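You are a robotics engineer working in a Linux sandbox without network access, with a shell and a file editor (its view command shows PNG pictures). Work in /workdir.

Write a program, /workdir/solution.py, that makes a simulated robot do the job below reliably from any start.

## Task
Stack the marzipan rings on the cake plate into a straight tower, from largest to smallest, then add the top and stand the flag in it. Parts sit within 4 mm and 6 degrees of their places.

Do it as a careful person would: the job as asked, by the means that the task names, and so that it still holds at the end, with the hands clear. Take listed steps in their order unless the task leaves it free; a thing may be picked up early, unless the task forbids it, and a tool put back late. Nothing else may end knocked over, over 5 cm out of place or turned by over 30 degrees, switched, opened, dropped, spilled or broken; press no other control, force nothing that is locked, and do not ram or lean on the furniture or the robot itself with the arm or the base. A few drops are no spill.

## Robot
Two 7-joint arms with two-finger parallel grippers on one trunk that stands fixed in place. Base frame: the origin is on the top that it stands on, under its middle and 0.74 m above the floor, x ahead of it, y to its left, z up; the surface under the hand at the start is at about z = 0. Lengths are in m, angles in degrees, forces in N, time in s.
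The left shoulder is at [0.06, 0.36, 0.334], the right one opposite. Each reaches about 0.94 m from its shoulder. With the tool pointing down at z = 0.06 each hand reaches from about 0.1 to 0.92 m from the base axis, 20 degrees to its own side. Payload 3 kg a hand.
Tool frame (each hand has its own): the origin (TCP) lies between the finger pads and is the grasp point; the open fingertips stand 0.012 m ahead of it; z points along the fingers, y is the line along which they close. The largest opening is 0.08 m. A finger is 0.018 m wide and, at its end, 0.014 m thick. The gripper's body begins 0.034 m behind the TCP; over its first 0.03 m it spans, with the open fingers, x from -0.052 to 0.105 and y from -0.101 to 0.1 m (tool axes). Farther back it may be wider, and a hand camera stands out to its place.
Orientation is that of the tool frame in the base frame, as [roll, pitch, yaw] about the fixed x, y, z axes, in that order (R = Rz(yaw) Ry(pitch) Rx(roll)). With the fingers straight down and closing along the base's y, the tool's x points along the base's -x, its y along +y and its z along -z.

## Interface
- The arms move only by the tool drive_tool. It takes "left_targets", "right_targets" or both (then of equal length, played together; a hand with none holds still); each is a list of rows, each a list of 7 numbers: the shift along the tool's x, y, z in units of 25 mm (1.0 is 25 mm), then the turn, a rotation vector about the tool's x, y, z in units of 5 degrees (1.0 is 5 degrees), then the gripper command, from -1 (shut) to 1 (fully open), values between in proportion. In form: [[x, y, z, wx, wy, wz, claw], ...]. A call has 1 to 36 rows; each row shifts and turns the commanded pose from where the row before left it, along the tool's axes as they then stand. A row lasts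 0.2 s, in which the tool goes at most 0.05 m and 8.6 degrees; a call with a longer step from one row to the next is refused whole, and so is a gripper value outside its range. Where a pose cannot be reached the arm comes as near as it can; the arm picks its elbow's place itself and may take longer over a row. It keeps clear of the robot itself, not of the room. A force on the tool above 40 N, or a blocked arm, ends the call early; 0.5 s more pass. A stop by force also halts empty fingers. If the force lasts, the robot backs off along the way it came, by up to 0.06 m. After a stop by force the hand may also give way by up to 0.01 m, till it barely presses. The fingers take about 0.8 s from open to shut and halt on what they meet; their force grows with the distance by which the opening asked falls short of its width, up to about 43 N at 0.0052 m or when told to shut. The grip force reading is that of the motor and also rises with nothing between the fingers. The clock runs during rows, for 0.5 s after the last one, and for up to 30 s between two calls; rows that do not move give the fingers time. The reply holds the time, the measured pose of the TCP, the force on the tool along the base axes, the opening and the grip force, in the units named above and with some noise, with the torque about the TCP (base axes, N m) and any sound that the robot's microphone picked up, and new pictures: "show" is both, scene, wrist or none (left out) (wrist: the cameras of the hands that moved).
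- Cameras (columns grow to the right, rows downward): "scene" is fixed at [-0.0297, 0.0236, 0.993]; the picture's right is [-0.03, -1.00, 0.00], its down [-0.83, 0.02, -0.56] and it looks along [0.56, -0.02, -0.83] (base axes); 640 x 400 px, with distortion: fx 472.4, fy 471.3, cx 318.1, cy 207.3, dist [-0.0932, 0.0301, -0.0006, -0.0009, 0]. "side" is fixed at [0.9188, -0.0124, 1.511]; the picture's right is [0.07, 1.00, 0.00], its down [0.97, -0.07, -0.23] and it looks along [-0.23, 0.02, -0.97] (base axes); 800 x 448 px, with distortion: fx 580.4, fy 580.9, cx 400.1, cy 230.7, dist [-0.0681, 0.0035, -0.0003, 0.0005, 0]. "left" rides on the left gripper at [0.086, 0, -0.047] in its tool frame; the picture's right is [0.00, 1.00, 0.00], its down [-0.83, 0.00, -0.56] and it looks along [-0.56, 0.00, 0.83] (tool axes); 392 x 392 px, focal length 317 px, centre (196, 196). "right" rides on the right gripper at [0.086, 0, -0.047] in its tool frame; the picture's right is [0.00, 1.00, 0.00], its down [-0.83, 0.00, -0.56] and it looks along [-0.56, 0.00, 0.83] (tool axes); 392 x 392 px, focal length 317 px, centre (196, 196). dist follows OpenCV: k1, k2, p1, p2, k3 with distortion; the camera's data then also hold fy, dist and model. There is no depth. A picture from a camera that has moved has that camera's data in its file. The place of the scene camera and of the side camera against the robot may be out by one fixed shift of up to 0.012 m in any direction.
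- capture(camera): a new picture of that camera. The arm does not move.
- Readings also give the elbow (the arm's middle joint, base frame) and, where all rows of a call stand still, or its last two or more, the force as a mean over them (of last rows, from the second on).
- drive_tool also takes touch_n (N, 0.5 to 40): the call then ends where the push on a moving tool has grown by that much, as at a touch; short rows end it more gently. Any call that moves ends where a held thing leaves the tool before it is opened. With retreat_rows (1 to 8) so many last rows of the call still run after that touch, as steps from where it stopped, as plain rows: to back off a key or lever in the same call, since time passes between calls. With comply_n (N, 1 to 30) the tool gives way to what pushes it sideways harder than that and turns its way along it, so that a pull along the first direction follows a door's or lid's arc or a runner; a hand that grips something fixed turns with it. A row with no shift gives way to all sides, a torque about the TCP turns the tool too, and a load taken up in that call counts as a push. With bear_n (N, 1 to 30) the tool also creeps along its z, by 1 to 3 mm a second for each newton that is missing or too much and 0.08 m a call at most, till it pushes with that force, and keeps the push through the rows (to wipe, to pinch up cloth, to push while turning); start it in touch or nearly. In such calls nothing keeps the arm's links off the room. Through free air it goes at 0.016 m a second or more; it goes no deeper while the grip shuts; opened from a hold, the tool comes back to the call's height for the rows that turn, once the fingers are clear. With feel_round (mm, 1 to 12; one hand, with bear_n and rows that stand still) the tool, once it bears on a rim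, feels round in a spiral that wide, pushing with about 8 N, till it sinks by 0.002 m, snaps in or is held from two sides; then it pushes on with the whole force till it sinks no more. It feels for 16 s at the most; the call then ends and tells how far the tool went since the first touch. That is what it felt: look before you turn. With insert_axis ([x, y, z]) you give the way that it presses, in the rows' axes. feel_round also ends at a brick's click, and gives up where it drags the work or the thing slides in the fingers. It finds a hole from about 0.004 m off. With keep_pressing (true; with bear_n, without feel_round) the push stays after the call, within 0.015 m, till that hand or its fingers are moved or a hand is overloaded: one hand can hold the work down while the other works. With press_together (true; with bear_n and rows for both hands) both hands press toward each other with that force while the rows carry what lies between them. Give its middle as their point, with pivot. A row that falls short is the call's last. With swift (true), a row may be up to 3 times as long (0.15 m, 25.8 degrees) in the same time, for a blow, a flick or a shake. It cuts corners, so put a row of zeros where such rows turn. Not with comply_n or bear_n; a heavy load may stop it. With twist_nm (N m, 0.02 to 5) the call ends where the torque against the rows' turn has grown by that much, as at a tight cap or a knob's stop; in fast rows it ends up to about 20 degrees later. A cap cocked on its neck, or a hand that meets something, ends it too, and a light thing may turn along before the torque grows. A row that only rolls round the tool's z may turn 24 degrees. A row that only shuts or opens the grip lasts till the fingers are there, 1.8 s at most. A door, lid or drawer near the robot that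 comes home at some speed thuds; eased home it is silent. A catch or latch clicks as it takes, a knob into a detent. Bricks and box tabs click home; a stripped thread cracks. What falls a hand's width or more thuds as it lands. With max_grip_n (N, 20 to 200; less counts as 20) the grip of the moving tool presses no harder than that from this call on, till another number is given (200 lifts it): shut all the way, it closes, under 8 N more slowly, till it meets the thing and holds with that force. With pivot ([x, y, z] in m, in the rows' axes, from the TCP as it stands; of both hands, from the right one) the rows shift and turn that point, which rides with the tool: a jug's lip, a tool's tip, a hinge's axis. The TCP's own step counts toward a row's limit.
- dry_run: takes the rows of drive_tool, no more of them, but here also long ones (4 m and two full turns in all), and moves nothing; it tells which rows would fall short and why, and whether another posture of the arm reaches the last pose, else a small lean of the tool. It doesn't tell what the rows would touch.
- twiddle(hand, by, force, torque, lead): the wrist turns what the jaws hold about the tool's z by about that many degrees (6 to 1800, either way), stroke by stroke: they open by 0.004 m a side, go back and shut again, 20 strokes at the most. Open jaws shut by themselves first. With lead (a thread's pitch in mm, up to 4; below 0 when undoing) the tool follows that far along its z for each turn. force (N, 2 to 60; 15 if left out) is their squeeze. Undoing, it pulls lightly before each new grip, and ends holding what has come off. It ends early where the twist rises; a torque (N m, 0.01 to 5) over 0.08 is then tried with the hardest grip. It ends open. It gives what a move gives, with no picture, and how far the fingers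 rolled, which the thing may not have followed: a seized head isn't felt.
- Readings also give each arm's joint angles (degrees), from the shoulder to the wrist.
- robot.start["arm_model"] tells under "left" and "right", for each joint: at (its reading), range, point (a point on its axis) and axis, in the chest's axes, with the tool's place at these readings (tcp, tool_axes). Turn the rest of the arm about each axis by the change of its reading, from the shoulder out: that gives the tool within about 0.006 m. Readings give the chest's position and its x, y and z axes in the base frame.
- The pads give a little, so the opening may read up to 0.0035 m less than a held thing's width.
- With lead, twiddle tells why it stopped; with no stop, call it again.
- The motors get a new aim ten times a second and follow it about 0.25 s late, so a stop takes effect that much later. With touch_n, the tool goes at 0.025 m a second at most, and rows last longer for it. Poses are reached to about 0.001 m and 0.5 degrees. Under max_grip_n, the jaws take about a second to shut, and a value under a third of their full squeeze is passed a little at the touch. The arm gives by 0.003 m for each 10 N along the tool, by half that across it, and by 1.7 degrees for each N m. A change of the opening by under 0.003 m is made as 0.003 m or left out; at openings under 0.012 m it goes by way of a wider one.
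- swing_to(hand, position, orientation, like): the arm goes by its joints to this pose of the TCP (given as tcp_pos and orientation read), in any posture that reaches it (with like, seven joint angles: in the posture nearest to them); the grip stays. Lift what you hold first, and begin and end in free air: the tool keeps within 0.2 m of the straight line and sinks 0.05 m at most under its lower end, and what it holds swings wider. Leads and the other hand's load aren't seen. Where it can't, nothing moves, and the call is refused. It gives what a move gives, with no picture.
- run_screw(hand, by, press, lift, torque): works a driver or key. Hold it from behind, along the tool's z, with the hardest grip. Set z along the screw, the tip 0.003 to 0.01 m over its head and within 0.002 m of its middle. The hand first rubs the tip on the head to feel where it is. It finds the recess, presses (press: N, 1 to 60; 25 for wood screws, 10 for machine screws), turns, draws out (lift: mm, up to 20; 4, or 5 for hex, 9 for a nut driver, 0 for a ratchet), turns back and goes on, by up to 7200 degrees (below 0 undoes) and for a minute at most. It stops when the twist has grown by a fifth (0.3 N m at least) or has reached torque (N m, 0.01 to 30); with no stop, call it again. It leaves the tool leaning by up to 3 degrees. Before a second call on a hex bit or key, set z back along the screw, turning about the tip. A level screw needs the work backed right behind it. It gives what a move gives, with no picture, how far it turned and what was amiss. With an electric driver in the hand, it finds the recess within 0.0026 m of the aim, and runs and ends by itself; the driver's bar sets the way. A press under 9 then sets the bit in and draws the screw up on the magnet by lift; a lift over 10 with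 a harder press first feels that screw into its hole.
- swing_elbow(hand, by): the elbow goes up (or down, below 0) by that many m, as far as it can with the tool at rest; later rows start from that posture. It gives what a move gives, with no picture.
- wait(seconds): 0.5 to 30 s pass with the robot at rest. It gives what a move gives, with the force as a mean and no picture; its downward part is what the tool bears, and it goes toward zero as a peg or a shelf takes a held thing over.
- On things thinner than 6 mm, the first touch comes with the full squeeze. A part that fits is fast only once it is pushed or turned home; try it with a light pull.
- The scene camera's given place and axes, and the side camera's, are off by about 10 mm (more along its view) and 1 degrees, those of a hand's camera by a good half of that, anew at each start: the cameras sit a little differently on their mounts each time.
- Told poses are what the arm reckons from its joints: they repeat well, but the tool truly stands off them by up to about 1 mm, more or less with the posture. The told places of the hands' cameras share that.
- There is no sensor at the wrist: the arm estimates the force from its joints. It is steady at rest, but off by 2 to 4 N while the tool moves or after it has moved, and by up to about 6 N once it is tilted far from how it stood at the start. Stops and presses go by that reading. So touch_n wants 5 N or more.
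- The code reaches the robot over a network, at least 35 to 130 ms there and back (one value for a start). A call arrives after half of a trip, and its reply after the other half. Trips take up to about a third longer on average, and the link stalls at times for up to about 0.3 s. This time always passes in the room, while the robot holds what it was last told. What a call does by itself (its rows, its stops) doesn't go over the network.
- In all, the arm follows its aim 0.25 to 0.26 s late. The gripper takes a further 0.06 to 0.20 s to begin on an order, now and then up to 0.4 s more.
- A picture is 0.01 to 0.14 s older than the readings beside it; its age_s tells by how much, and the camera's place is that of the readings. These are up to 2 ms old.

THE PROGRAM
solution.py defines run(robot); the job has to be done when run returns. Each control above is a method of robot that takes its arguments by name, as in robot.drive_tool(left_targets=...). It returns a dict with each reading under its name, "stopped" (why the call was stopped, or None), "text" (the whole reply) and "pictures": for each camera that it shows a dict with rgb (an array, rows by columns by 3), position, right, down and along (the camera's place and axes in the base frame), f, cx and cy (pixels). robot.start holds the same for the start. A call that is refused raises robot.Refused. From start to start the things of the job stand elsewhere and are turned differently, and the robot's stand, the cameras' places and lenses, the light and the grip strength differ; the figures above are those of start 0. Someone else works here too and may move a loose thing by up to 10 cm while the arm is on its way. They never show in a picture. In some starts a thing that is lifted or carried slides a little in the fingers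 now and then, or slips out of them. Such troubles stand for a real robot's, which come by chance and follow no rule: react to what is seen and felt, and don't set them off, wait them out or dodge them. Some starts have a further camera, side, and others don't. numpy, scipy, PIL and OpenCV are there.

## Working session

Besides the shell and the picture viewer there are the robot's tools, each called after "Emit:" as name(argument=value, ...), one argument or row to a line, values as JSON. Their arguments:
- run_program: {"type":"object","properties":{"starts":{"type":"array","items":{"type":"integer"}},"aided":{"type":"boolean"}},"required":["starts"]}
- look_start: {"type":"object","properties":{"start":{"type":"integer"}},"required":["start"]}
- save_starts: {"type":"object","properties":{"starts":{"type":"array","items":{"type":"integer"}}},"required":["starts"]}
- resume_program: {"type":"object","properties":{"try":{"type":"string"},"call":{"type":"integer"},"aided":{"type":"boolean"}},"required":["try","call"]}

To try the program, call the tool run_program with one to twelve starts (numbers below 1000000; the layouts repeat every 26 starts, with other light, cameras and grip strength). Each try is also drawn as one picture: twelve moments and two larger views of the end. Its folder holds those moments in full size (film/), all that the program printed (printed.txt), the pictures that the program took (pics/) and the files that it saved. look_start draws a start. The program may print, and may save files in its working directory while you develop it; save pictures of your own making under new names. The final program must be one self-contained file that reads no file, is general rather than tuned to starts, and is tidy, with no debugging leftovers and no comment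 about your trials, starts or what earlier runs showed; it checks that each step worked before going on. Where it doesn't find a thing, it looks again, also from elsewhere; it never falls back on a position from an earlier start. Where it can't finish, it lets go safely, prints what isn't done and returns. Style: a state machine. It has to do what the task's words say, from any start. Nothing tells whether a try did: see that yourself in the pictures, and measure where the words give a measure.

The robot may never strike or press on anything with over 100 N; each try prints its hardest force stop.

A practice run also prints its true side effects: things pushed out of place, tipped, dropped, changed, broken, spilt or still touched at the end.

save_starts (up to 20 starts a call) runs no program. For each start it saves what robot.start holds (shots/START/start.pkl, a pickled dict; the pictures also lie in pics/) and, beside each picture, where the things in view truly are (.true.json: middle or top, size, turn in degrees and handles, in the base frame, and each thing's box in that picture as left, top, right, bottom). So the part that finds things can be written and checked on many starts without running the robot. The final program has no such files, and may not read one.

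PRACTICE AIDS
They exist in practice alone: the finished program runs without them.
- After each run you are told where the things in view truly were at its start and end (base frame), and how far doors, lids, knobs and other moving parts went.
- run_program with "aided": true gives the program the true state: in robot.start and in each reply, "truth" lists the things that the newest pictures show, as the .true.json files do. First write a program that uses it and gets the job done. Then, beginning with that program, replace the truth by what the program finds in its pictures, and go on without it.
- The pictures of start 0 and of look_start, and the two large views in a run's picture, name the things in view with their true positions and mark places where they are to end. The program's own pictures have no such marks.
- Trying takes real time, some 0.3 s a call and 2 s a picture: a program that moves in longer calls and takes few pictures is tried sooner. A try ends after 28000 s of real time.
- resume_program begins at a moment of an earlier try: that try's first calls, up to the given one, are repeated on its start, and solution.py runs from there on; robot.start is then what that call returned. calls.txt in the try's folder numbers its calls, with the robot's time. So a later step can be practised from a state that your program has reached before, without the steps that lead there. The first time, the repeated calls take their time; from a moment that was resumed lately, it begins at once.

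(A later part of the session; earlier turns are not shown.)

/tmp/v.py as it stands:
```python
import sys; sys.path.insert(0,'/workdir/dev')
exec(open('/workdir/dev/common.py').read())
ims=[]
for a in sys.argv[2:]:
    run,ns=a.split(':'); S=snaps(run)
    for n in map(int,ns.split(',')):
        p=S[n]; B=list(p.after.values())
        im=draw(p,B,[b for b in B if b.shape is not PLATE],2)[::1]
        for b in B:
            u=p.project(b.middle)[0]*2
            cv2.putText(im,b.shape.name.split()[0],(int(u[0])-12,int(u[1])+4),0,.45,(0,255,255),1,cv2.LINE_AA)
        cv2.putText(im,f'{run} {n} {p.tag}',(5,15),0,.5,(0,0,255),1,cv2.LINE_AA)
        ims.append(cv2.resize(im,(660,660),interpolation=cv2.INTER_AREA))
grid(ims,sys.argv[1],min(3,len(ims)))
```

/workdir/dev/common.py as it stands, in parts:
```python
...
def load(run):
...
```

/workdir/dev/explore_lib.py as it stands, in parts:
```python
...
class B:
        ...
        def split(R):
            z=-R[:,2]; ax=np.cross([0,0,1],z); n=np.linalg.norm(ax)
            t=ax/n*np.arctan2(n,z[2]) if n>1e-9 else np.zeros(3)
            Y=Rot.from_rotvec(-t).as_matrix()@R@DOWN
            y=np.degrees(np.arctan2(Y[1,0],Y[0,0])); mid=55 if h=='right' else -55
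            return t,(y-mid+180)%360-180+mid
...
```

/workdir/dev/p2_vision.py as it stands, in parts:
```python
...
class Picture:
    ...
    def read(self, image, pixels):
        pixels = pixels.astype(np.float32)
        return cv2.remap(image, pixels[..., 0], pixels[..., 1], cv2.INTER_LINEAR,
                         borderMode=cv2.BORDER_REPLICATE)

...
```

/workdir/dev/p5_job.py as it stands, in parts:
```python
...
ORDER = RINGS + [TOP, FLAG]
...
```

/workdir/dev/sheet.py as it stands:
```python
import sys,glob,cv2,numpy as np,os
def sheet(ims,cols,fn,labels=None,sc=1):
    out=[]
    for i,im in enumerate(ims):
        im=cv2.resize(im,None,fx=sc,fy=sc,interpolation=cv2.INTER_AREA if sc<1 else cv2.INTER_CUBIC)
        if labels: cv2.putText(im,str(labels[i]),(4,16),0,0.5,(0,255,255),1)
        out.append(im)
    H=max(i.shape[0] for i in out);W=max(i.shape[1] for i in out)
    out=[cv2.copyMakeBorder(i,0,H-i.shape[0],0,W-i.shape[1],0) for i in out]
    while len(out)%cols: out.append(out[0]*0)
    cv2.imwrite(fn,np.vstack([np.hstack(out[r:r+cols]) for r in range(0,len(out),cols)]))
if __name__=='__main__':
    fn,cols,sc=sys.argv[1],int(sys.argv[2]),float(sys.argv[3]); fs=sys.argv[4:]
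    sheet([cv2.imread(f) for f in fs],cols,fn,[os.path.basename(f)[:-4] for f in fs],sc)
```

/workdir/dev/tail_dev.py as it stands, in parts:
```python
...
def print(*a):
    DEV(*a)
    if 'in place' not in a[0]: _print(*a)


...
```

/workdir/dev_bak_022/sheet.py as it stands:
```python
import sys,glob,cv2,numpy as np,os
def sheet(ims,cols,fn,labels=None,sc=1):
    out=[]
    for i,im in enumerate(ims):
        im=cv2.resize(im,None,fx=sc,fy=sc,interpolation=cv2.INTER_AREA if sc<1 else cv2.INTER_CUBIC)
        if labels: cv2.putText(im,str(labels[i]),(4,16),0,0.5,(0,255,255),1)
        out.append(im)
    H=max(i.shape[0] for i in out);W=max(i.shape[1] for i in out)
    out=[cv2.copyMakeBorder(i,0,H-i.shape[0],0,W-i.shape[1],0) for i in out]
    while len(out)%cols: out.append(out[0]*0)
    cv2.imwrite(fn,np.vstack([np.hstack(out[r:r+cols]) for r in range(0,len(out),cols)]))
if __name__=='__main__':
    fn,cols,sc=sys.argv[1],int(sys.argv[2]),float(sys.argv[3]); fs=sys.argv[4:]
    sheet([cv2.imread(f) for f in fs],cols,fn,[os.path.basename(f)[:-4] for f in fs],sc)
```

```bash
cd /workdir && cat runs/025_start64/dev.txt | head -80; cat runs/025_start66/dev.txt | head -30; ls runs/025_start66 runs/025_start66/pics
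```

```text
   [1] t=2.2 cpu=0.0 find_plate/lookouts/look/use/travel 145 mm ring r 8 p=[0.6605, -0.4606, 0.3343] o=[180.0, 0.0, -180.0] F=[-0.1, 0.0, 1.4] gap=0.0802 0.1 q=[-6, 10, -4, 105, 1, 65, -10] 
   [2] t=4.2 cpu=0.0 find_plate/lookouts/look/travel 145 mm ring l 7 p=[0.5278, 0.2202, 0.4509] o=[-180.0, -22.0, -179.9] F=[-1.8, 0.8, -1.3] gap=0.0802 0.1 q=[8, 1, 6, 97, 5, 103, 15] 
   [3] t=7.4 cpu=0.8 calibrate/look/travel 145 mm ring l 9 p=[0.5541, 0.137, 0.2364] o=[-179.9, 0.0, -180.0] F=[-0.1, 0.2, -0.8] gap=0.0802 0.1 q=[13, 6, 11, 126, -1, 48, 25] 
   [4] t=10.2 cpu=0.0 calibrate/look/travel 145 mm ring l 11 p=[0.5978, 0.0679, 0.1503] o=[179.9, 12.0, 134.8] F=[-0.2, -1.4, 0.1] gap=0.0802 0.0 q=[11, 22, 17, 123, -6, 25, -14] 
   [5] t=13.4 cpu=0.0 calibrate/look/travel 145 mm ring l 13 p=[0.649, 0.2215, 0.3104] o=[-179.9, -15.0, 90.2] F=[-0.8, 0.4, -0.9] gap=0.0802 0.0 q=[3, 14, 15, 104, -19, 69, -64] 
   [6] t=16.4 cpu=0.0 calibrate/look/travel 145 mm ring l 12 p=[0.7071, 0.155, 0.2205] o=[180.0, -0.1, 44.6] F=[-0.9, -0.7, -1.1] gap=0.0802 0.1 q=[-2, 31, 23, 94, -14, 58, -109] 
   [7] t=32.6 cpu=11.3 find_plate/lookouts/look/use/travel 145 mm ring l 22 p=[0.6594, 0.46, 0.3338] o=[-179.8, 0.1, 180.0] F=[-0.7, 1.1, 0.0] gap=0.0802 0.0 q=[-10, 10, 1, 105, 0, 64, -10] 
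   [8] t=35.2 cpu=0.0 find_plate/lookouts/look/travel 145 mm ring r 10 p=[0.5269, -0.2197, 0.4521] o=[180.0, -21.9, 179.8] F=[-0.8, -2.0, 1.9] gap=0.0802 0.0 q=[7, 1, 7, 97, 5, 103, 15] 
   [9] t=37.6 cpu=0.1 calibrate/look/travel 145 mm ring r 9 p=[0.5591, -0.104, 0.2376] o=[179.9, -0.4, -179.9] F=[0.0, -1.7, 1.8] gap=0.0802 0.0 q=[15, 9, 13, 122, -2, 50, 29] 
   [10] t=40.4 cpu=0.0 calibrate/look/travel 145 mm ring r 11 p=[0.6042, -0.0347, 0.1517] o=[-179.8, 12.0, -135.0] F=[-0.3, 0.4, 0.9] gap=0.0802 0.1 q=[13, 25, 18, 118, -10, 27, -9] 
   [11] t=43.6 cpu=0.1 calibrate/look/travel 145 mm ring r 13 p=[0.6542, -0.1879, 0.3105] o=[-179.7, -15.0, -90.1] F=[-0.1, 0.0, 0.2] gap=0.0802 0.0 q=[4, 17, 18, 100, -20, 71, -60] 
   [12] t=46.6 cpu=0.0 calibrate/look/travel 145 mm ring r 12 p=[0.7121, -0.1219, 0.2214] o=[-180.0, 0.2, -44.9] F=[-0.5, -0.7, 1.5] gap=0.0802 0.1 q=[-1, 34, 26, 89, -17, 60, -106] 
   [13] t=64.6 cpu=15.0 inspect/look/travel 145 mm ring r 12 p=[0.4992, -0.3904, 0.1735] o=[-179.9, 0.0, -110.0] F=[-0.1, 0.8, 0.9] gap=0.0802 0.1 q=[-18, -2, 14, 148, 1, 34, -75] 
   [14] t=69.6 cpu=3.2 inspect/travel 145 mm ring r 6 p=[0.5744, -0.363, 0.0737] o=[-179.9, 0.0, -109.9] F=[-0.5, -0.7, 1.8] gap=0.0346 0.2 q=[-13, 22, 12, 134, -11, 25, -63] 
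   [15] t=72.8 cpu=0.2 grasp 145 mm ring r 12 p=[0.5745, -0.3637, 0.0287] o=[179.7, 0.3, -109.9] F=[0.6, 0.6, 0.9] gap=0.0346 0.0 q=[-12, 29, 10, 132, -13, 20, -62] 
share at grip 0.94 0.28 [-0.8  0.2  0.1]
   [16] t=74.8 cpu=0.0 grasp 145 mm ring r 3 p=[0.5745, -0.3636, 0.0287] o=[179.8, 0.3, -110.0] F=[0.9, 0.9, 0.9] gap=0.016 5.6 q=[-12, 29, 10, 132, -13, 20, -61] 
   [17] t=76.1 cpu=0.0 grasp 145 mm ring r 3 p=[0.5745, -0.3636, 0.0287] o=[179.8, 0.3, -110.0] F=[0.6, 1.1, 0.9] gap=0.0156 14.9 q=[-12, 29, 10, 132, -13, 20, -61] 
   [19] t=77.8 cpu=0.1 grasp 145 mm ring r 5 p=[0.5741, -0.3637, 0.063] o=[179.9, 0.3, -110.0] F=[-0.4, -0.9, -0.1] gap=0.0156 15.4 q=[-14, 24, 12, 134, -11, 23, -63]  held true [-0.1 62.9  9.1] tilt 0 est [-0.  63.   8.5]
   [20] t=83.1 cpu=0.1 carry/travel 145 mm ring r 23 p=[0.6846, -0.0048, 0.0945] o=[179.8, 0.1, -110.0] F=[-0.3, 0.1, 0.5] gap=0.0156 14.9 q=[16, 48, 17, 84, -16, 50, -32]  held true [-0.1 63.4  9.7] tilt 0 est [-0.  63.   8.5]
imprint 0.986 [-0.1 -0.   0.1] [ 0.  -0.1  0. ]
   [21] t=85.0 cpu=0.1 set_down/put 145 mm ring r 6 p=[0.683, -0.0043, 0.0503] o=[-179.8, -0.3, -110.1] F=[0.2, -0.9, 0.2] gap=0.0156 15.5 q=[17, 53, 16, 83, -18, 47, -31]  held true [ 0.2 62.8  9.1] tilt 1 est [-0.1 63.   8.6]
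imprint 0.99 [-0.1 -0.   0.1] [-0. -0.  0.]
   [22] t=86.2 cpu=0.0 set_down/put/shift_load 145 mm ring r 3 p=[0.6834, -0.0045, 0.0424] o=[-179.8, -0.3, -110.1] F=[-0.1, -1.0, 0.6] gap=0.0156 14.6 q=[17, 54, 16, 82, -18, 47, -31]  held true [ 0.2 63.2  9.2] tilt 1 est [-0.1 63.   8.6]
   [23] t=87.6 cpu=0.0 set_down/put/let_go 145 mm ring r 3 p=[0.6834, -0.0046, 0.0424] o=[-179.8, -0.3, -110.1] F=[-0.3, -0.9, 1.7] gap=0.0285 0.0 q=[17, 54, 16, 82, -18, 47, -31] 
   [24] t=89.1 cpu=0.0 set_down/put/let_go 145 mm ring r 5 p=[0.6828, -0.0042, 0.0775] o=[-179.8, -0.3, -110.1] F=[-1.1, -0.7, 0.6] gap=0.0285 0.1 q=[17, 50, 16, 84, -17, 49, -31] 
   [25] t=90.9 cpu=0.0 verify/look/travel 145 mm ring r 6 p=[0.6135, -0.0135, 0.1558] o=[179.9, 0.0, -110.1] F=[-1.1, 0.0, 0.2] gap=0.0802 0.1 q=[14, 32, 20, 103, -14, 48, -29] 
145 mm ring: in place, 0.3 mm and 0.3 degrees off
   [26] t=94.5 cpu=0.3 inspect/look/use/travel 135 mm ring r 14 p=[0.6602, -0.4603, 0.3329] o=[179.7, -0.1, 179.9] F=[-0.1, 0.7, 0.7] gap=0.0802 0.0 q=[-10, 10, 1, 105, 0, 65, -10] 
   [27] t=97.6 cpu=0.1 inspect/look/travel 135 mm ring l 12 p=[0.5584, 0.243, 0.1672] o=[180.0, -0.1, 120.3] F=[-0.9, 0.5, -0.6] gap=0.0802 0.1 q=[0, 9, 13, 135, -4, 37, -44] 
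   [28] t=101.2 cpu=1.8 inspect/travel 135 mm ring l 6 p=[0.6315, 0.2311, 0.0713] o=[-180.0, 0.1, 119.8] F=[-1.1, 0.2, -1.3] gap=0.0346 0.0 q=[2, 31, 10, 119, -10, 31, -41] 
   [29] t=104.3 cpu=0.2 grasp 135 mm ring l 12 p=[0.6319, 0.2309, 0.0264] o=[-180.0, 0.1, 119.8] F=[-1.4, 0.3, -0.7] gap=0.0346 0.0 q=[3, 37, 9, 117, -11, 27, -40] 
share at grip 0.97 0.25 [ 0.  -0.2 -0.1]
   [30] t=106.2 cpu=0.1 grasp 135 mm ring l 3 p=[0.6319, 0.231, 0.0264] o=[180.0, 0.1, 120.3] F=[-1.4, 0.8, -0.7] gap=0.0171 8.1 q=[4, 37, 8, 117, -11, 27, -40] 
   [32] t=107.9 cpu=0.1 grasp 135 mm ring l 5 p=[0.632, 0.2309, 0.0615] o=[179.9, 0.1, 120.4] F=[-0.7, 0.3, -1.5] gap=0.0171 7.7 q=[3, 32, 10, 119, -10, 30, -40]  held true [  0.4 -57.8   6.4] tilt 0 est [  0.  -58.    6.5]
   [33] t=110.9 cpu=0.1 carry/travel 135 mm ring l 12 p=[0.664, 0.0584, 0.109] o=[-180.0, 0.0, 135.0] F=[-1.1, 0.9, -1.5] gap=0.0167 7.5 q=[18, 38, 10, 98, -8, 45, -13]  held true [  0.4 -57.6   7. ] tilt 0 est [  0.  -58.    6.5]
imprint 0.979 [-0.1 -0.3 -0.1] [ 0.2 -0.2  0.3]
   [34] t=112.4 cpu=0.1 set_down 135 mm ring l 4 p=[0.6654, 0.0698, 0.0963] o=[-180.0, 0.0, 135.2] F=[-1.6, 1.1, -1.2] gap=0.0167 7.6 q=[17, 39, 9, 98, -8, 43, -14]  held true [  0.6 -58.1   7.3] tilt 0 est [  0.2 -58.3   6.2]
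   [35] t=113.8 cpu=0.0 set_down 135 mm ring l 3 p=[0.6654, 0.0698, 0.096] o=[-180.0, 0.0, 135.2] F=[-1.8, 1.3, -0.3] gap=0.0251 0.0 q=[17, 39, 9, 98, -8, 43, -14]  held true [  0.6 -58.1  48. ] tilt 0 est [  0.2 -58.3   6.2]
135 mm ring: it slipped out of the fingers
   [36] t=115.5 cpu=0.0 recover 135 mm ring l 6 p=[0.6656, 0.0703, 0.1358] o=[-180.0, 0.0, 135.2] F=[-1.5, 1.1, -1.5] gap=0.0251 0.1 q=[17, 35, 10, 99, -8, 47, -15] 
   [37] t=118.3 cpu=0.0 search/lookouts/look/travel 135 mm ring l 11 p=[0.5656, 0.0298, 0.239] o=[-180.0, -10.2, 180.0] F=[-1.3, 0.6, -1.0] gap=0.0802 0.1 q=[25, 20, 8, 105, 3, 64, 31] 
   [38] t=124.4 cpu=2.9 survey/look/travel 135 mm ring l 13 p=[0.5313, 0.1101, 0.1837] o=[-179.8, 18.1, 134.8] F=[-0.8, 0.0, -0.8] gap=0.0802 0.2 q=[14, 6, 14, 142, 15, 15, -31] 
   [39] t=127.8 cpu=0.1 survey/look/travel 135 mm ring l 14 p=[0.6586, 0.1445, 0.184] o=[-180.0, 18.0, 75.2] F=[-2.1, 0.7, 0.1] gap=0.0802 0.1 q=[-2, 26, 20, 108, 12, 48, -97] 
   [40] t=129.8 cpu=0.0 survey/look/travel 135 mm ring l 7 p=[0.7002, 0.1243, 0.1836] o=[-180.0, 17.7, 54.9] F=[-2.8, 1.4, 0.3] gap=0.0802 0.1 q=[-1, 38, 21, 89, 5, 61, -110] 
survey 145 mm ring [-0.3 -0.1] 0.68 1.41
   [41] t=134.1 cpu=0.7 inspect/look/travel 135 mm ring l 15 p=[0.6008, 0.0698, 0.1967] o=[-179.8, 0.0, 120.0] F=[-0.8, 0.6, -0.4] gap=0.0802 0.1 q=[21, 20, 8, 112, -4, 48, -30] 
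   [42] t=137.3 cpu=1.5 inspect/travel 135 mm ring l 6 p=[0.6746, 0.0575, 0.0992] o=[-180.0, 0.3, 120.0] F=[-1.0, 0.8, -0.5] gap=0.038 0.1 q=[21, 41, 6, 95, -6, 44, -30] 
   [43] t=140.4 cpu=0.1 grasp 135 mm ring l 12 p=[0.675, 0.0573, 0.054] o=[-180.0, 0.3, 120.0] F=[0.3, 0.8, -1.1] gap=0.0338 0.0 q=[21, 46, 6, 94, -6, 41, -30] 
share at grip 0.72 0.14 [ 0.3 -0.3 -0.2]
   [44] t=142.4 cpu=0.0 grasp 135 mm ring l 3 p=[0.6751, 0.0573, 0.0541] o=[-180.0, 0.3, 119.9] F=[0.2, 1.2, -1.0] gap=0.0175 8.5 q=[21, 46, 6, 94, -6, 41, -30] 
   [46] t=144.2 cpu=0.1 grasp 135 mm ring l 5 p=[0.6746, 0.0569, 0.0891] o=[179.9, 0.3, 120.0] F=[-0.5, 1.1, -1.3] gap=0.0175 8.0 q=[21, 42, 6, 95, -6, 44, -30]  held true [  0.3 -58.3   7. ] tilt 0 est [  0.  -58.    6.5]
   [47] t=145.9 cpu=0.0 carry/travel 135 mm ring l 6 p=[0.665, 0.0575, 0.1089] o=[179.8, 0.0, 134.7] F=[-1.8, 0.9, -1.8] gap=0.0175 7.6 q=[23, 38, 4, 97, -4, 45, -16]  held true [  0.1 -57.7   6.7] tilt 0 est [  0.  -58.    6.5]
imprint 0.975 [-0.1 -0.2 -0. ] [ 0.  -0.1  0.2]
   [48] t=147.8 cpu=0.1 set_down/put 135 mm ring l 6 p=[0.6658, 0.0571, 0.0648] o=[-179.8, 0.0, 135.0] F=[-1.3, 0.6, -1.1] gap=0.0175 8.2 q=[23, 43, 4, 96, -4, 41, -16]  held true [ -0.2 -57.9   7. ] tilt 0 est [  0.1 -58.2   6.5]
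imprint 0.972 [-0.1 -0.2 -0.1] [-0.  -0.1  0.2]
   [49] t=149.3 cpu=0.1 set_down/put/shift_load 135 mm ring l 4 p=[0.6649, 0.0566, 0.0545] o=[-179.8, 0.1, 135.0] F=[-1.5, 0.8, -1.1] gap=0.0175 7.5 q=[24, 44, 2, 96, -2, 40, -17]  held true [  0.2 -57.6   6.7] tilt 0 est [  0.1 -58.2   6.4]
   [50] t=150.6 cpu=0.0 set_down/put/let_go 135 mm ring l 3 p=[0.6649, 0.0566, 0.0545] o=[-179.9, 0.1, 135.0] F=[-1.4, 0.9, -0.3] gap=0.0304 0.0 q=[24, 44, 2, 96, -2, 40, -17] 
   [51] t=152.2 cpu=0.0 set_down/put/let_go 135 mm ring l 5 p=[0.6646, 0.0572, 0.0894] o=[-179.9, 0.1, 135.0] F=[-1.0, 1.3, -1.1] gap=0.0304 0.0 q=[24, 40, 3, 97, -2, 43, -17] 
   [52] t=154.0 cpu=0.1 verify/look/travel 135 mm ring l 6 p=[0.6029, 0.0387, 0.172] o=[-179.9, 0.1, 135.1] F=[-1.6, 0.7, -0.8] gap=0.0802 0.1 q=[27, 25, 4, 109, -2, 46, -13] 
135 mm ring: in place, 0.9 mm and 0.2 degrees off
   [53] t=157.7 cpu=0.3 inspect/look/use/travel 125 mm ring l 14 p=[0.6618, 0.4606, 0.3339] o=[179.9, -0.4, 179.9] F=[-1.3, 0.7, -0.1] gap=0.0802 0.0 q=[3, 11, -14, 104, 3, 66, -11] 
   [54] t=160.3 cpu=0.1 inspect/look/travel 125 mm ring r 10 p=[0.7298, -0.4244, 0.1655] o=[-179.8, 0.2, -129.9] F=[1.1, -1.0, 1.8] gap=0.0802 0.1 q=[-14, 32, 9, 98, -6, 50, -52] 
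   [55] t=163.8 cpu=1.7 inspect/travel 125 mm ring r 6 p=[0.7157, -0.3554, 0.071] o=[-179.9, -0.1, -130.1] F=[-0.6, -0.5, 0.4] gap=0.0338 0.0 q=[-8, 40, 9, 102, -9, 39, -44] 
   [56] t=166.7 cpu=0.2 grasp 125 mm ring r 11 p=[0.7164, -0.3543, 0.0261] o=[179.9, 0.3, -130.0] F=[0.1, -1.1, 1.3] gap=0.0338 0.1 q=[-7, 45, 8, 100, -10, 35, -44] 
share at grip 0.97 0.27 [-0.2  0.3 -0.3]
   [57] t=168.7 cpu=0.0 grasp 125 mm ring r 3 p=[0.7164, -0.3542, 0.0261] o=[179.9, 0.4, -130.0] F=[0.2, -1.1, 1.4] gap=0.0175 8.3 q=[-7, 45, 8, 100, -10, 35, -44] 
   [59] t=170.4 cpu=0.1 grasp 125 mm ring r 5 p=[0.7165, -0.3552, 0.0613] o=[179.8, 0.4, -130.0] F=[-0.2, 0.1, -0.4] gap=0.0175 7.7 q=[-8, 41, 9, 102, -9, 38, -44]  held true [  0.7 -53.4   6.1] tilt 0 est [  0.  -53.    6.5]
   [60] t=174.9 cpu=0.1 carry/travel 125 mm ring r 19 p=[0.5826, 0.0515, 0.1244] o=[-179.7, 0.0, -129.8] F=[0.9, -0.7, -1.3] gap=0.0175 8.6 q=[25, 36, 15, 100, -12, 45, -4]  held true [  0.  -53.9   6.7] tilt 0 est [  0.  -53.    6.5]
imprint 0.975 [ 0.  -0.1 -0. ] [-0.  -0.2 -0.3]
   [61] t=176.3 cpu=0.1 set_down 125 mm ring r 4 p=[0.5838, 0.0516, 0.1063] o=[-179.8, 0.1, -129.8] F=[-0.1, 0.2, 0.0] gap=0.0175 8.0 q=[25, 38, 14, 100, -13, 44, -4]  held true [  0.2 -53.8   6.5] tilt 0 est [ -0.3 -53.1   6.5]
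   [62] t=177.7 cpu=0.0 set_down 125 mm ring r 3 p=[0.5838, 0.0516, 0.1063] o=[-179.8, 0.1, -129.8] F=[-0.2, 0.2, 0.8] gap=0.0255 0.1 q=[25, 38, 14, 100, -13, 44, -4]  held true [  0.3 -53.7  41.5] tilt 0 est [ -0.3 -53.1   6.5]
125 mm ring: it slipped out of the fingers
   [63] t=179.4 cpu=0.0 recover 125 mm ring r 6 p=[0.5837, 0.0508, 0.1463] o=[-179.8, 0.1, -129.8] F=[0.6, -0.6, 0.0] gap=0.0255 0.1 q=[24, 34, 15, 100, -12, 48, -5] 
   [64] t=183.2 cpu=0.1 search/lookouts/look/use/travel 125 mm ring r 16 p=[0.6594, -0.4595, 0.3349] o=[-179.7, -0.1, -179.9] F=[0.1, 0.8, 0.2] gap=0.0255 0.1 q=[-6, 10, -4, 105, 0, 65, -10] 
   [65] t=186.7 cpu=0.1 search/lookouts/look/travel 125 mm ring l 14 p=[0.5661, 0.0172, 0.2389] o=[180.0, -9.7, 179.9] F=[-2.1, 1.4, -0.3] gap=0.0802 0.1 q=[30, 21, 3, 103, 5, 64, 30] 
   [66] t=191.3 cpu=1.5 survey/look/travel 125 mm ring l 13 p=[0.531, 0.1105, 0.1922] o=[-179.7, 17.9, 135.3] F=[-0.4, -0.4, 0.1] gap=0.0802 0.2 q=[20, 5, 8, 142, 16, 17, -31] 
   [67] t=194.8 cpu=0.1 survey/look/travel 125 mm ring l 14 p=[0.6588, 0.144, 0.1926] o=[179.5, 17.9, 74.8] F=[-1.5, 0.3, 0.3] gap=0.0802 0.1 q=[4, 25, 14, 108, 16, 49, -100] 
   [68] t=196.8 cpu=0.0 survey/look/travel 125 mm ring l 7 p=[0.6999, 0.1245, 0.1917] o=[-179.6, 17.8, 55.0] F=[-1.5, 1.1, -0.1] gap=0.0802 0.1 q=[4, 36, 15, 88, 9, 63, -113] 
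survey 145 mm ring [-0.2 -0.8] 0.57 1.23
   [1] t=1.8 cpu=0.0 find_plate/lookouts/look/use/travel 145 mm ring r 6 p=[0.6599, -0.4604, 0.3338] o=[-180.0, 0.0, 180.0] F=[-0.7, -0.4, 0.9] gap=0.0801 0.1 q=[-6, 10, -4, 105, 1, 65, -10] 
   [2] t=3.8 cpu=0.0 find_plate/lookouts/look/travel 145 mm ring l 7 p=[0.525, 0.2201, 0.4509] o=[179.9, -21.9, 179.9] F=[0.7, -1.1, 0.4] gap=0.0801 0.0 q=[10, 1, 4, 98, 5, 103, 14] 
   [3] t=10.3 cpu=0.8 find_plate/lookouts/look/travel 145 mm ring l 26 p=[0.6994, 0.0638, 0.2919] o=[179.9, -33.8, 60.1] F=[1.2, -0.1, 0.6] gap=0.0801 0.0 q=[23, 32, 13, 83, -42, 74, -71] 
   [4] t=16.6 cpu=0.3 find_plate/lookouts/look/travel 145 mm ring l 27 p=[0.4916, 0.0998, 0.2928] o=[179.9, -34.2, -179.9] F=[1.3, -2.9, -0.6] gap=0.0801 0.1 q=[18, 14, 9, 105, 12, 92, 24] 
   [5] t=19.7 cpu=0.4 find_plate/lookouts/look/travel 145 mm ring l 11 p=[0.4412, 0.4205, 0.2928] o=[180.0, -33.8, -179.9] F=[0.8, -4.1, -0.8] gap=0.0801 0.0 q=[0, -4, -7, 127, -4, 90, -5] 
   [6] t=22.5 cpu=0.5 find_plate/lookouts/look/travel 145 mm ring l 9 p=[0.7004, 0.4188, 0.2939] o=[179.9, -22.2, -179.9] F=[0.9, -0.9, -0.1] gap=0.0801 0.2 q=[-1, 35, -6, 72, 1, 96, -6] 
   [7] t=24.6 cpu=0.3 finish/rest_hands/use/travel 145 mm ring l 6 p=[0.6597, 0.4599, 0.3346] o=[-179.9, 0.3, 179.9] F=[2.4, -2.5, -0.5] gap=0.0801 0.1 q=[-3, 10, -7, 105, 2, 64, -11] 
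Not done: 145 mm ring, 135 mm ring, 125 mm ring, 115 mm ring, 105 mm ring, 95 mm ring, 85 mm ring, 75 mm ring, 65 mm ring, 55 mm ring, top, flag
the plate or the board was not found
left mount [0. 0. 0.]
right mount [0. 0. 0.]
runs/025_start66:
calls.txt
dev.txt
film
film.png
log.pkl
pics
printed.txt
solution.py

runs/025_start66/pics:
000_left.json
000_left.png
000_right.json
000_right.png
000_scene.json
000_scene.png
000_side.json
000_side.png
002_left.json
002_left.png
003_left.json
003_left.png
005_left.json
005_left.png
007_left.json
007_left.png
008_left.json
008_left.png
```

```bash
cd /workdir && python3 /tmp/b.py 025_start64 024_start64 2>&1 | tail; python3 /tmp/v.py a64 025_start64:2,3,5,8,9,11; cat /tmp/hist.py
```

```text
025_start64 1 27.8s tilted [('95 ', 12), ('55 ', 15)] ['95 mm ring: MISSING [0.83 0.42] t12', '85 mm ring: [ 36. 636.  -0.] 0/0', [(np.float64(0.71), np.float64(0.65)), (np.float64(0.0), np.float64(0.0)), (np.float64(0.0), np.float64(0.0)), (np.float64(0.0), np.float64(0.0)), (np.float64(0.0), np.float64(0.0))], '55 mm ring: MISSING [0.73 0.46] t15', 'top: MISSING [ 0.81 -0.03] t0']
024_start64 1 26.4s tilted [('95 ', 12), ('55 ', 15)] ['95 mm ring: MISSING [0.83 0.42] t12', '85 mm ring: [ 36. 637.  -0.] 0/0', [(np.float64(0.68), np.float64(0.68)), (np.float64(0.0), np.float64(0.0)), (np.float64(0.0), np.float64(0.0)), (np.float64(0.0), np.float64(0.0)), (np.float64(0.0), np.float64(0.0))], '55 mm ring: MISSING [0.73 0.46] t15']
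import sys; sys.path.insert(0,'/workdir/dev')
exec(open('/workdir/dev/common.py').read())
for run in sys.argv[1:]:
    st,log=pickle.load(open(f'/workdir/runs/{run}/log.pkl','rb'))
    T={b.shape.name:b for b in tbodies(st['truth']).values()}; prev={}
    print(run)
    for k,(t,r) in enumerate(log):
        B={nm:(a,b) for nm,a,b in r['snap']['bodies']}
        for nm in T:
            if nm=='flag' or (r['snap']['load'] and r['snap']['load'][0]==nm) or 'put' in t: continue
            e=(B[nm][0]-T[nm].pos)*1000 if nm in B else None
            s='none' if e is None else 'ok' if np.abs(e).max()<4 else f'{np.round(e)} tilt {angle_between(B[nm][1],UP):.0f}/{T[nm].ttilt}'
            if s!=prev.get(nm,'none') and (s!='ok' or nm in prev and prev[nm] not in('none',)) : print('  after',k,log[k-1][0],':',nm,s)
            prev[nm]=s
        T.update({b.shape.name:b for b in tbodies(r.get('truth') or []).values()})
```

View /workdir/v/a64.png

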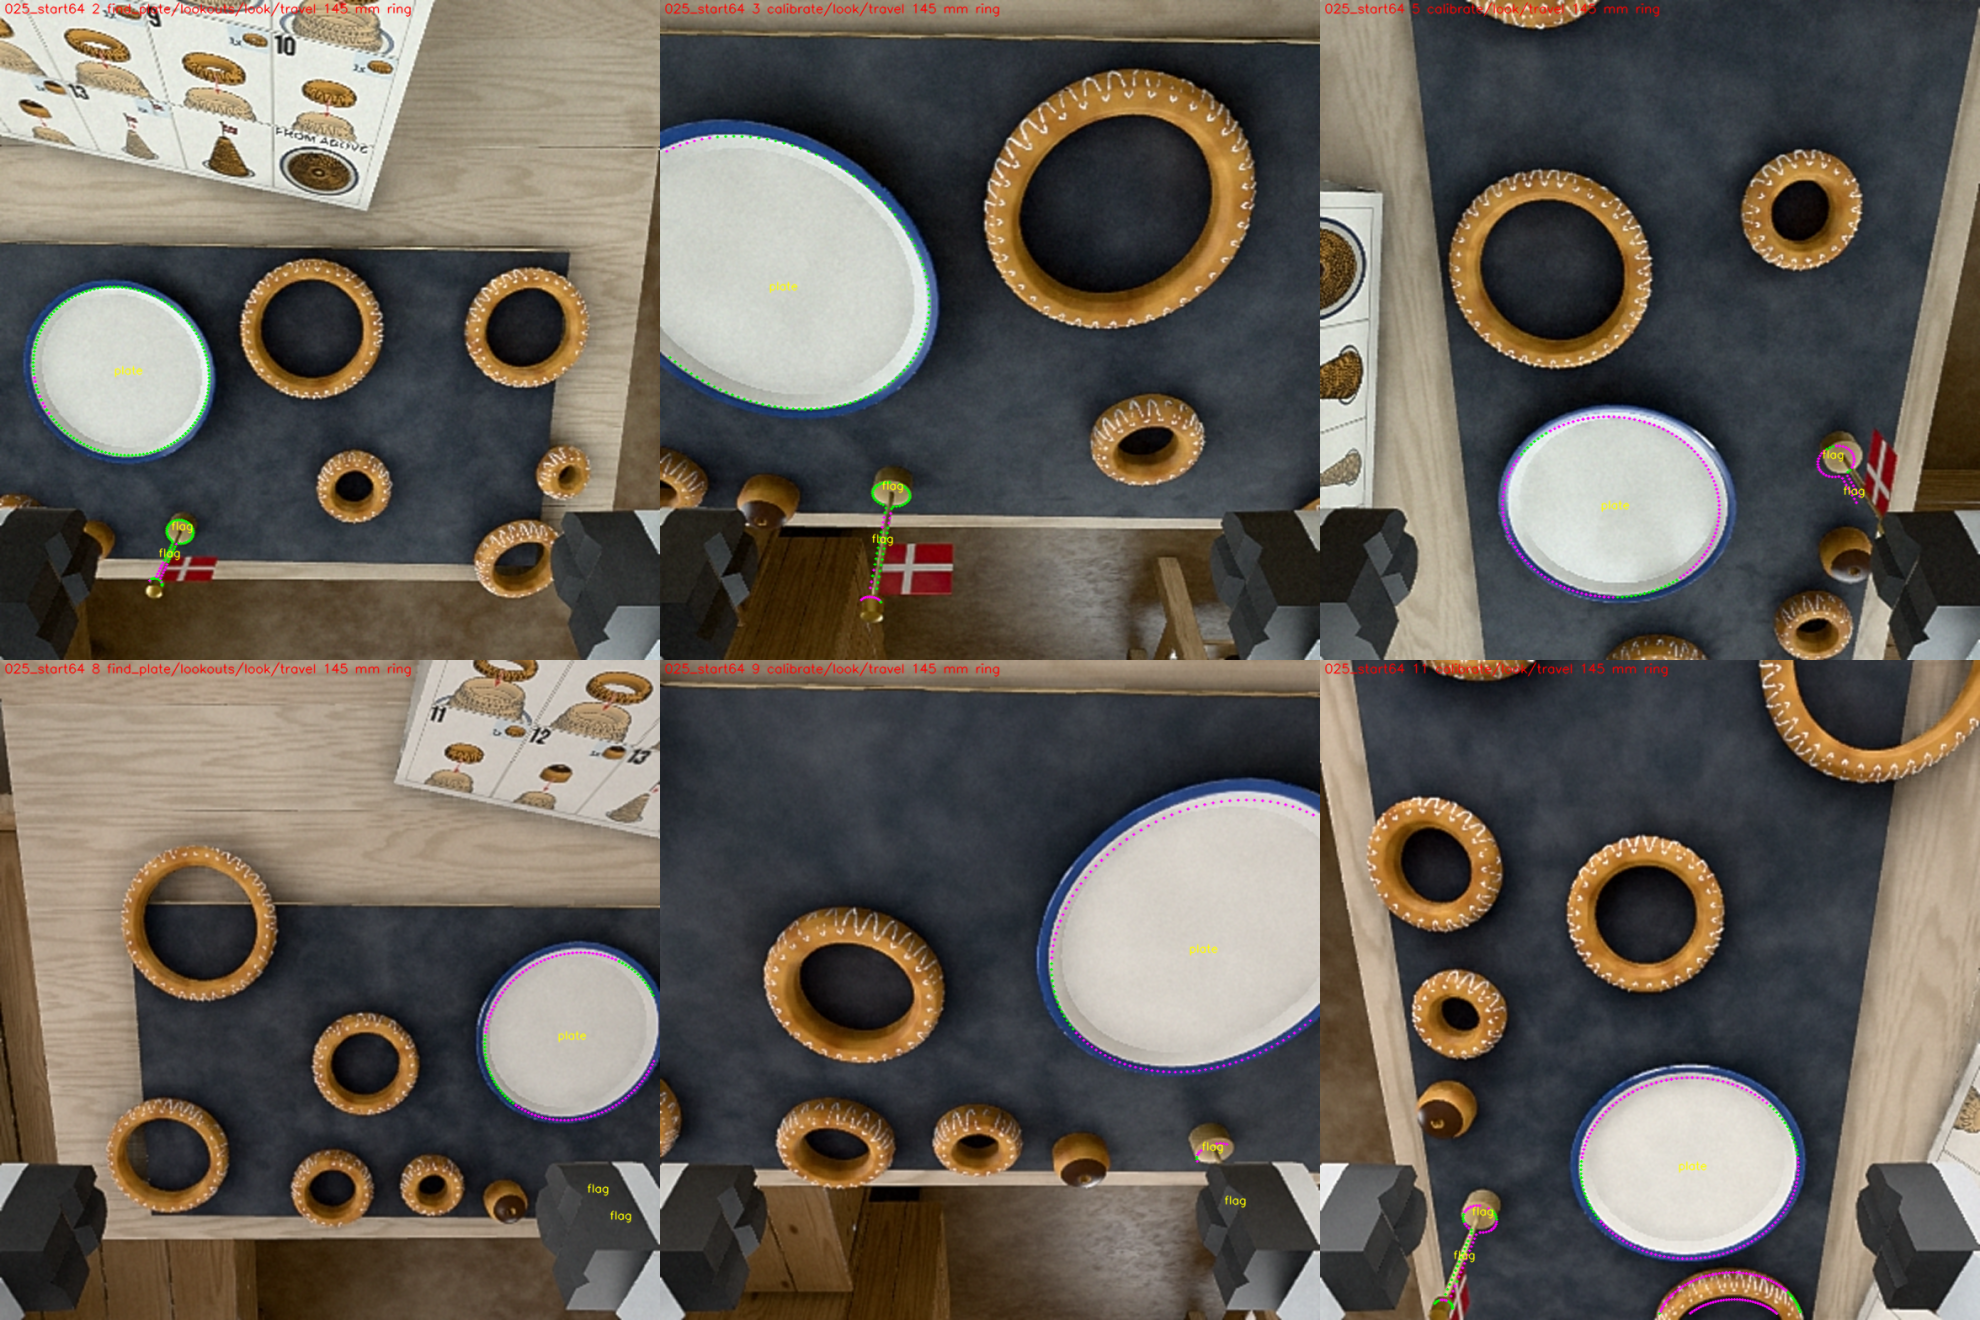

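```bash
cd /workdir && cat > /tmp/miss.py <<'E'
import sys; sys.path.insert(0,'/workdir/dev')
exec(open('/workdir/dev/common.py').read())
for run in sys.argv[1:]:
    if not os.path.exists(f'/workdir/runs/{run}/log.pkl'): continue
    st,log=pickle.load(open(f'/workdir/runs/{run}/log.pkl','rb'))
    prev=None; out=[]
    for k,(t,r) in enumerate(log):
        if not t.startswith('inspect'): continue
        B={nm for nm,a,b in r['snap']['bodies']}
        m=[s.name.split()[0] for s in ORDER if s.name not in B]
        if m!=prev: out.append(f'{k}({t.split()[1]}):{",".join(m) or "-"}')
        prev=m
    print(run,' '.join(out))
E
python3 /tmp/miss.py $(ls runs | grep -E '^02[0-5]')
```

```text
020_start0 12(145):-
020_start12 12(145):95,55,top
020_start29 12(145):-
020_start31 12(145):-
020_start40 12(145):-
020_start41 12(145):-
020_start42 12(145):-
020_start43 12(145):-
020_start44 12(145):-
020_start45 12(145):-
020_start46 
020_start47 12(145):-
021_start12 12(145):95,55,top
021_start45 12(145):-
021_start46 12(145):-
021_start48 12(145):-
022_start49 12(145):-
022_start50 12(145):-
022_start51 12(145):-
022_start52 12(145):-
022_start53 12(145):- 129(85):top 165(65):-
022_start54 12(145):-
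023_start52 12(145):-
023_start55 12(145):-
023_start56 12(145):-
023_start57 12(145):-
023_start58 12(145):-
023_start59 12(145):-
024_start60 12(145):-
024_start61 12(145):-
024_start62 12(145):-
024_start63 12(145):-
024_start64 12(145):95,55 90(115):95 131(105):-
024_start65 12(145):- 196(85):top 197(85):-
025_start60 12(145):-
025_start61 12(145):-
025_start64 12(145):95,55,top 40(135):95,55 117(105):55
025_start66 
```

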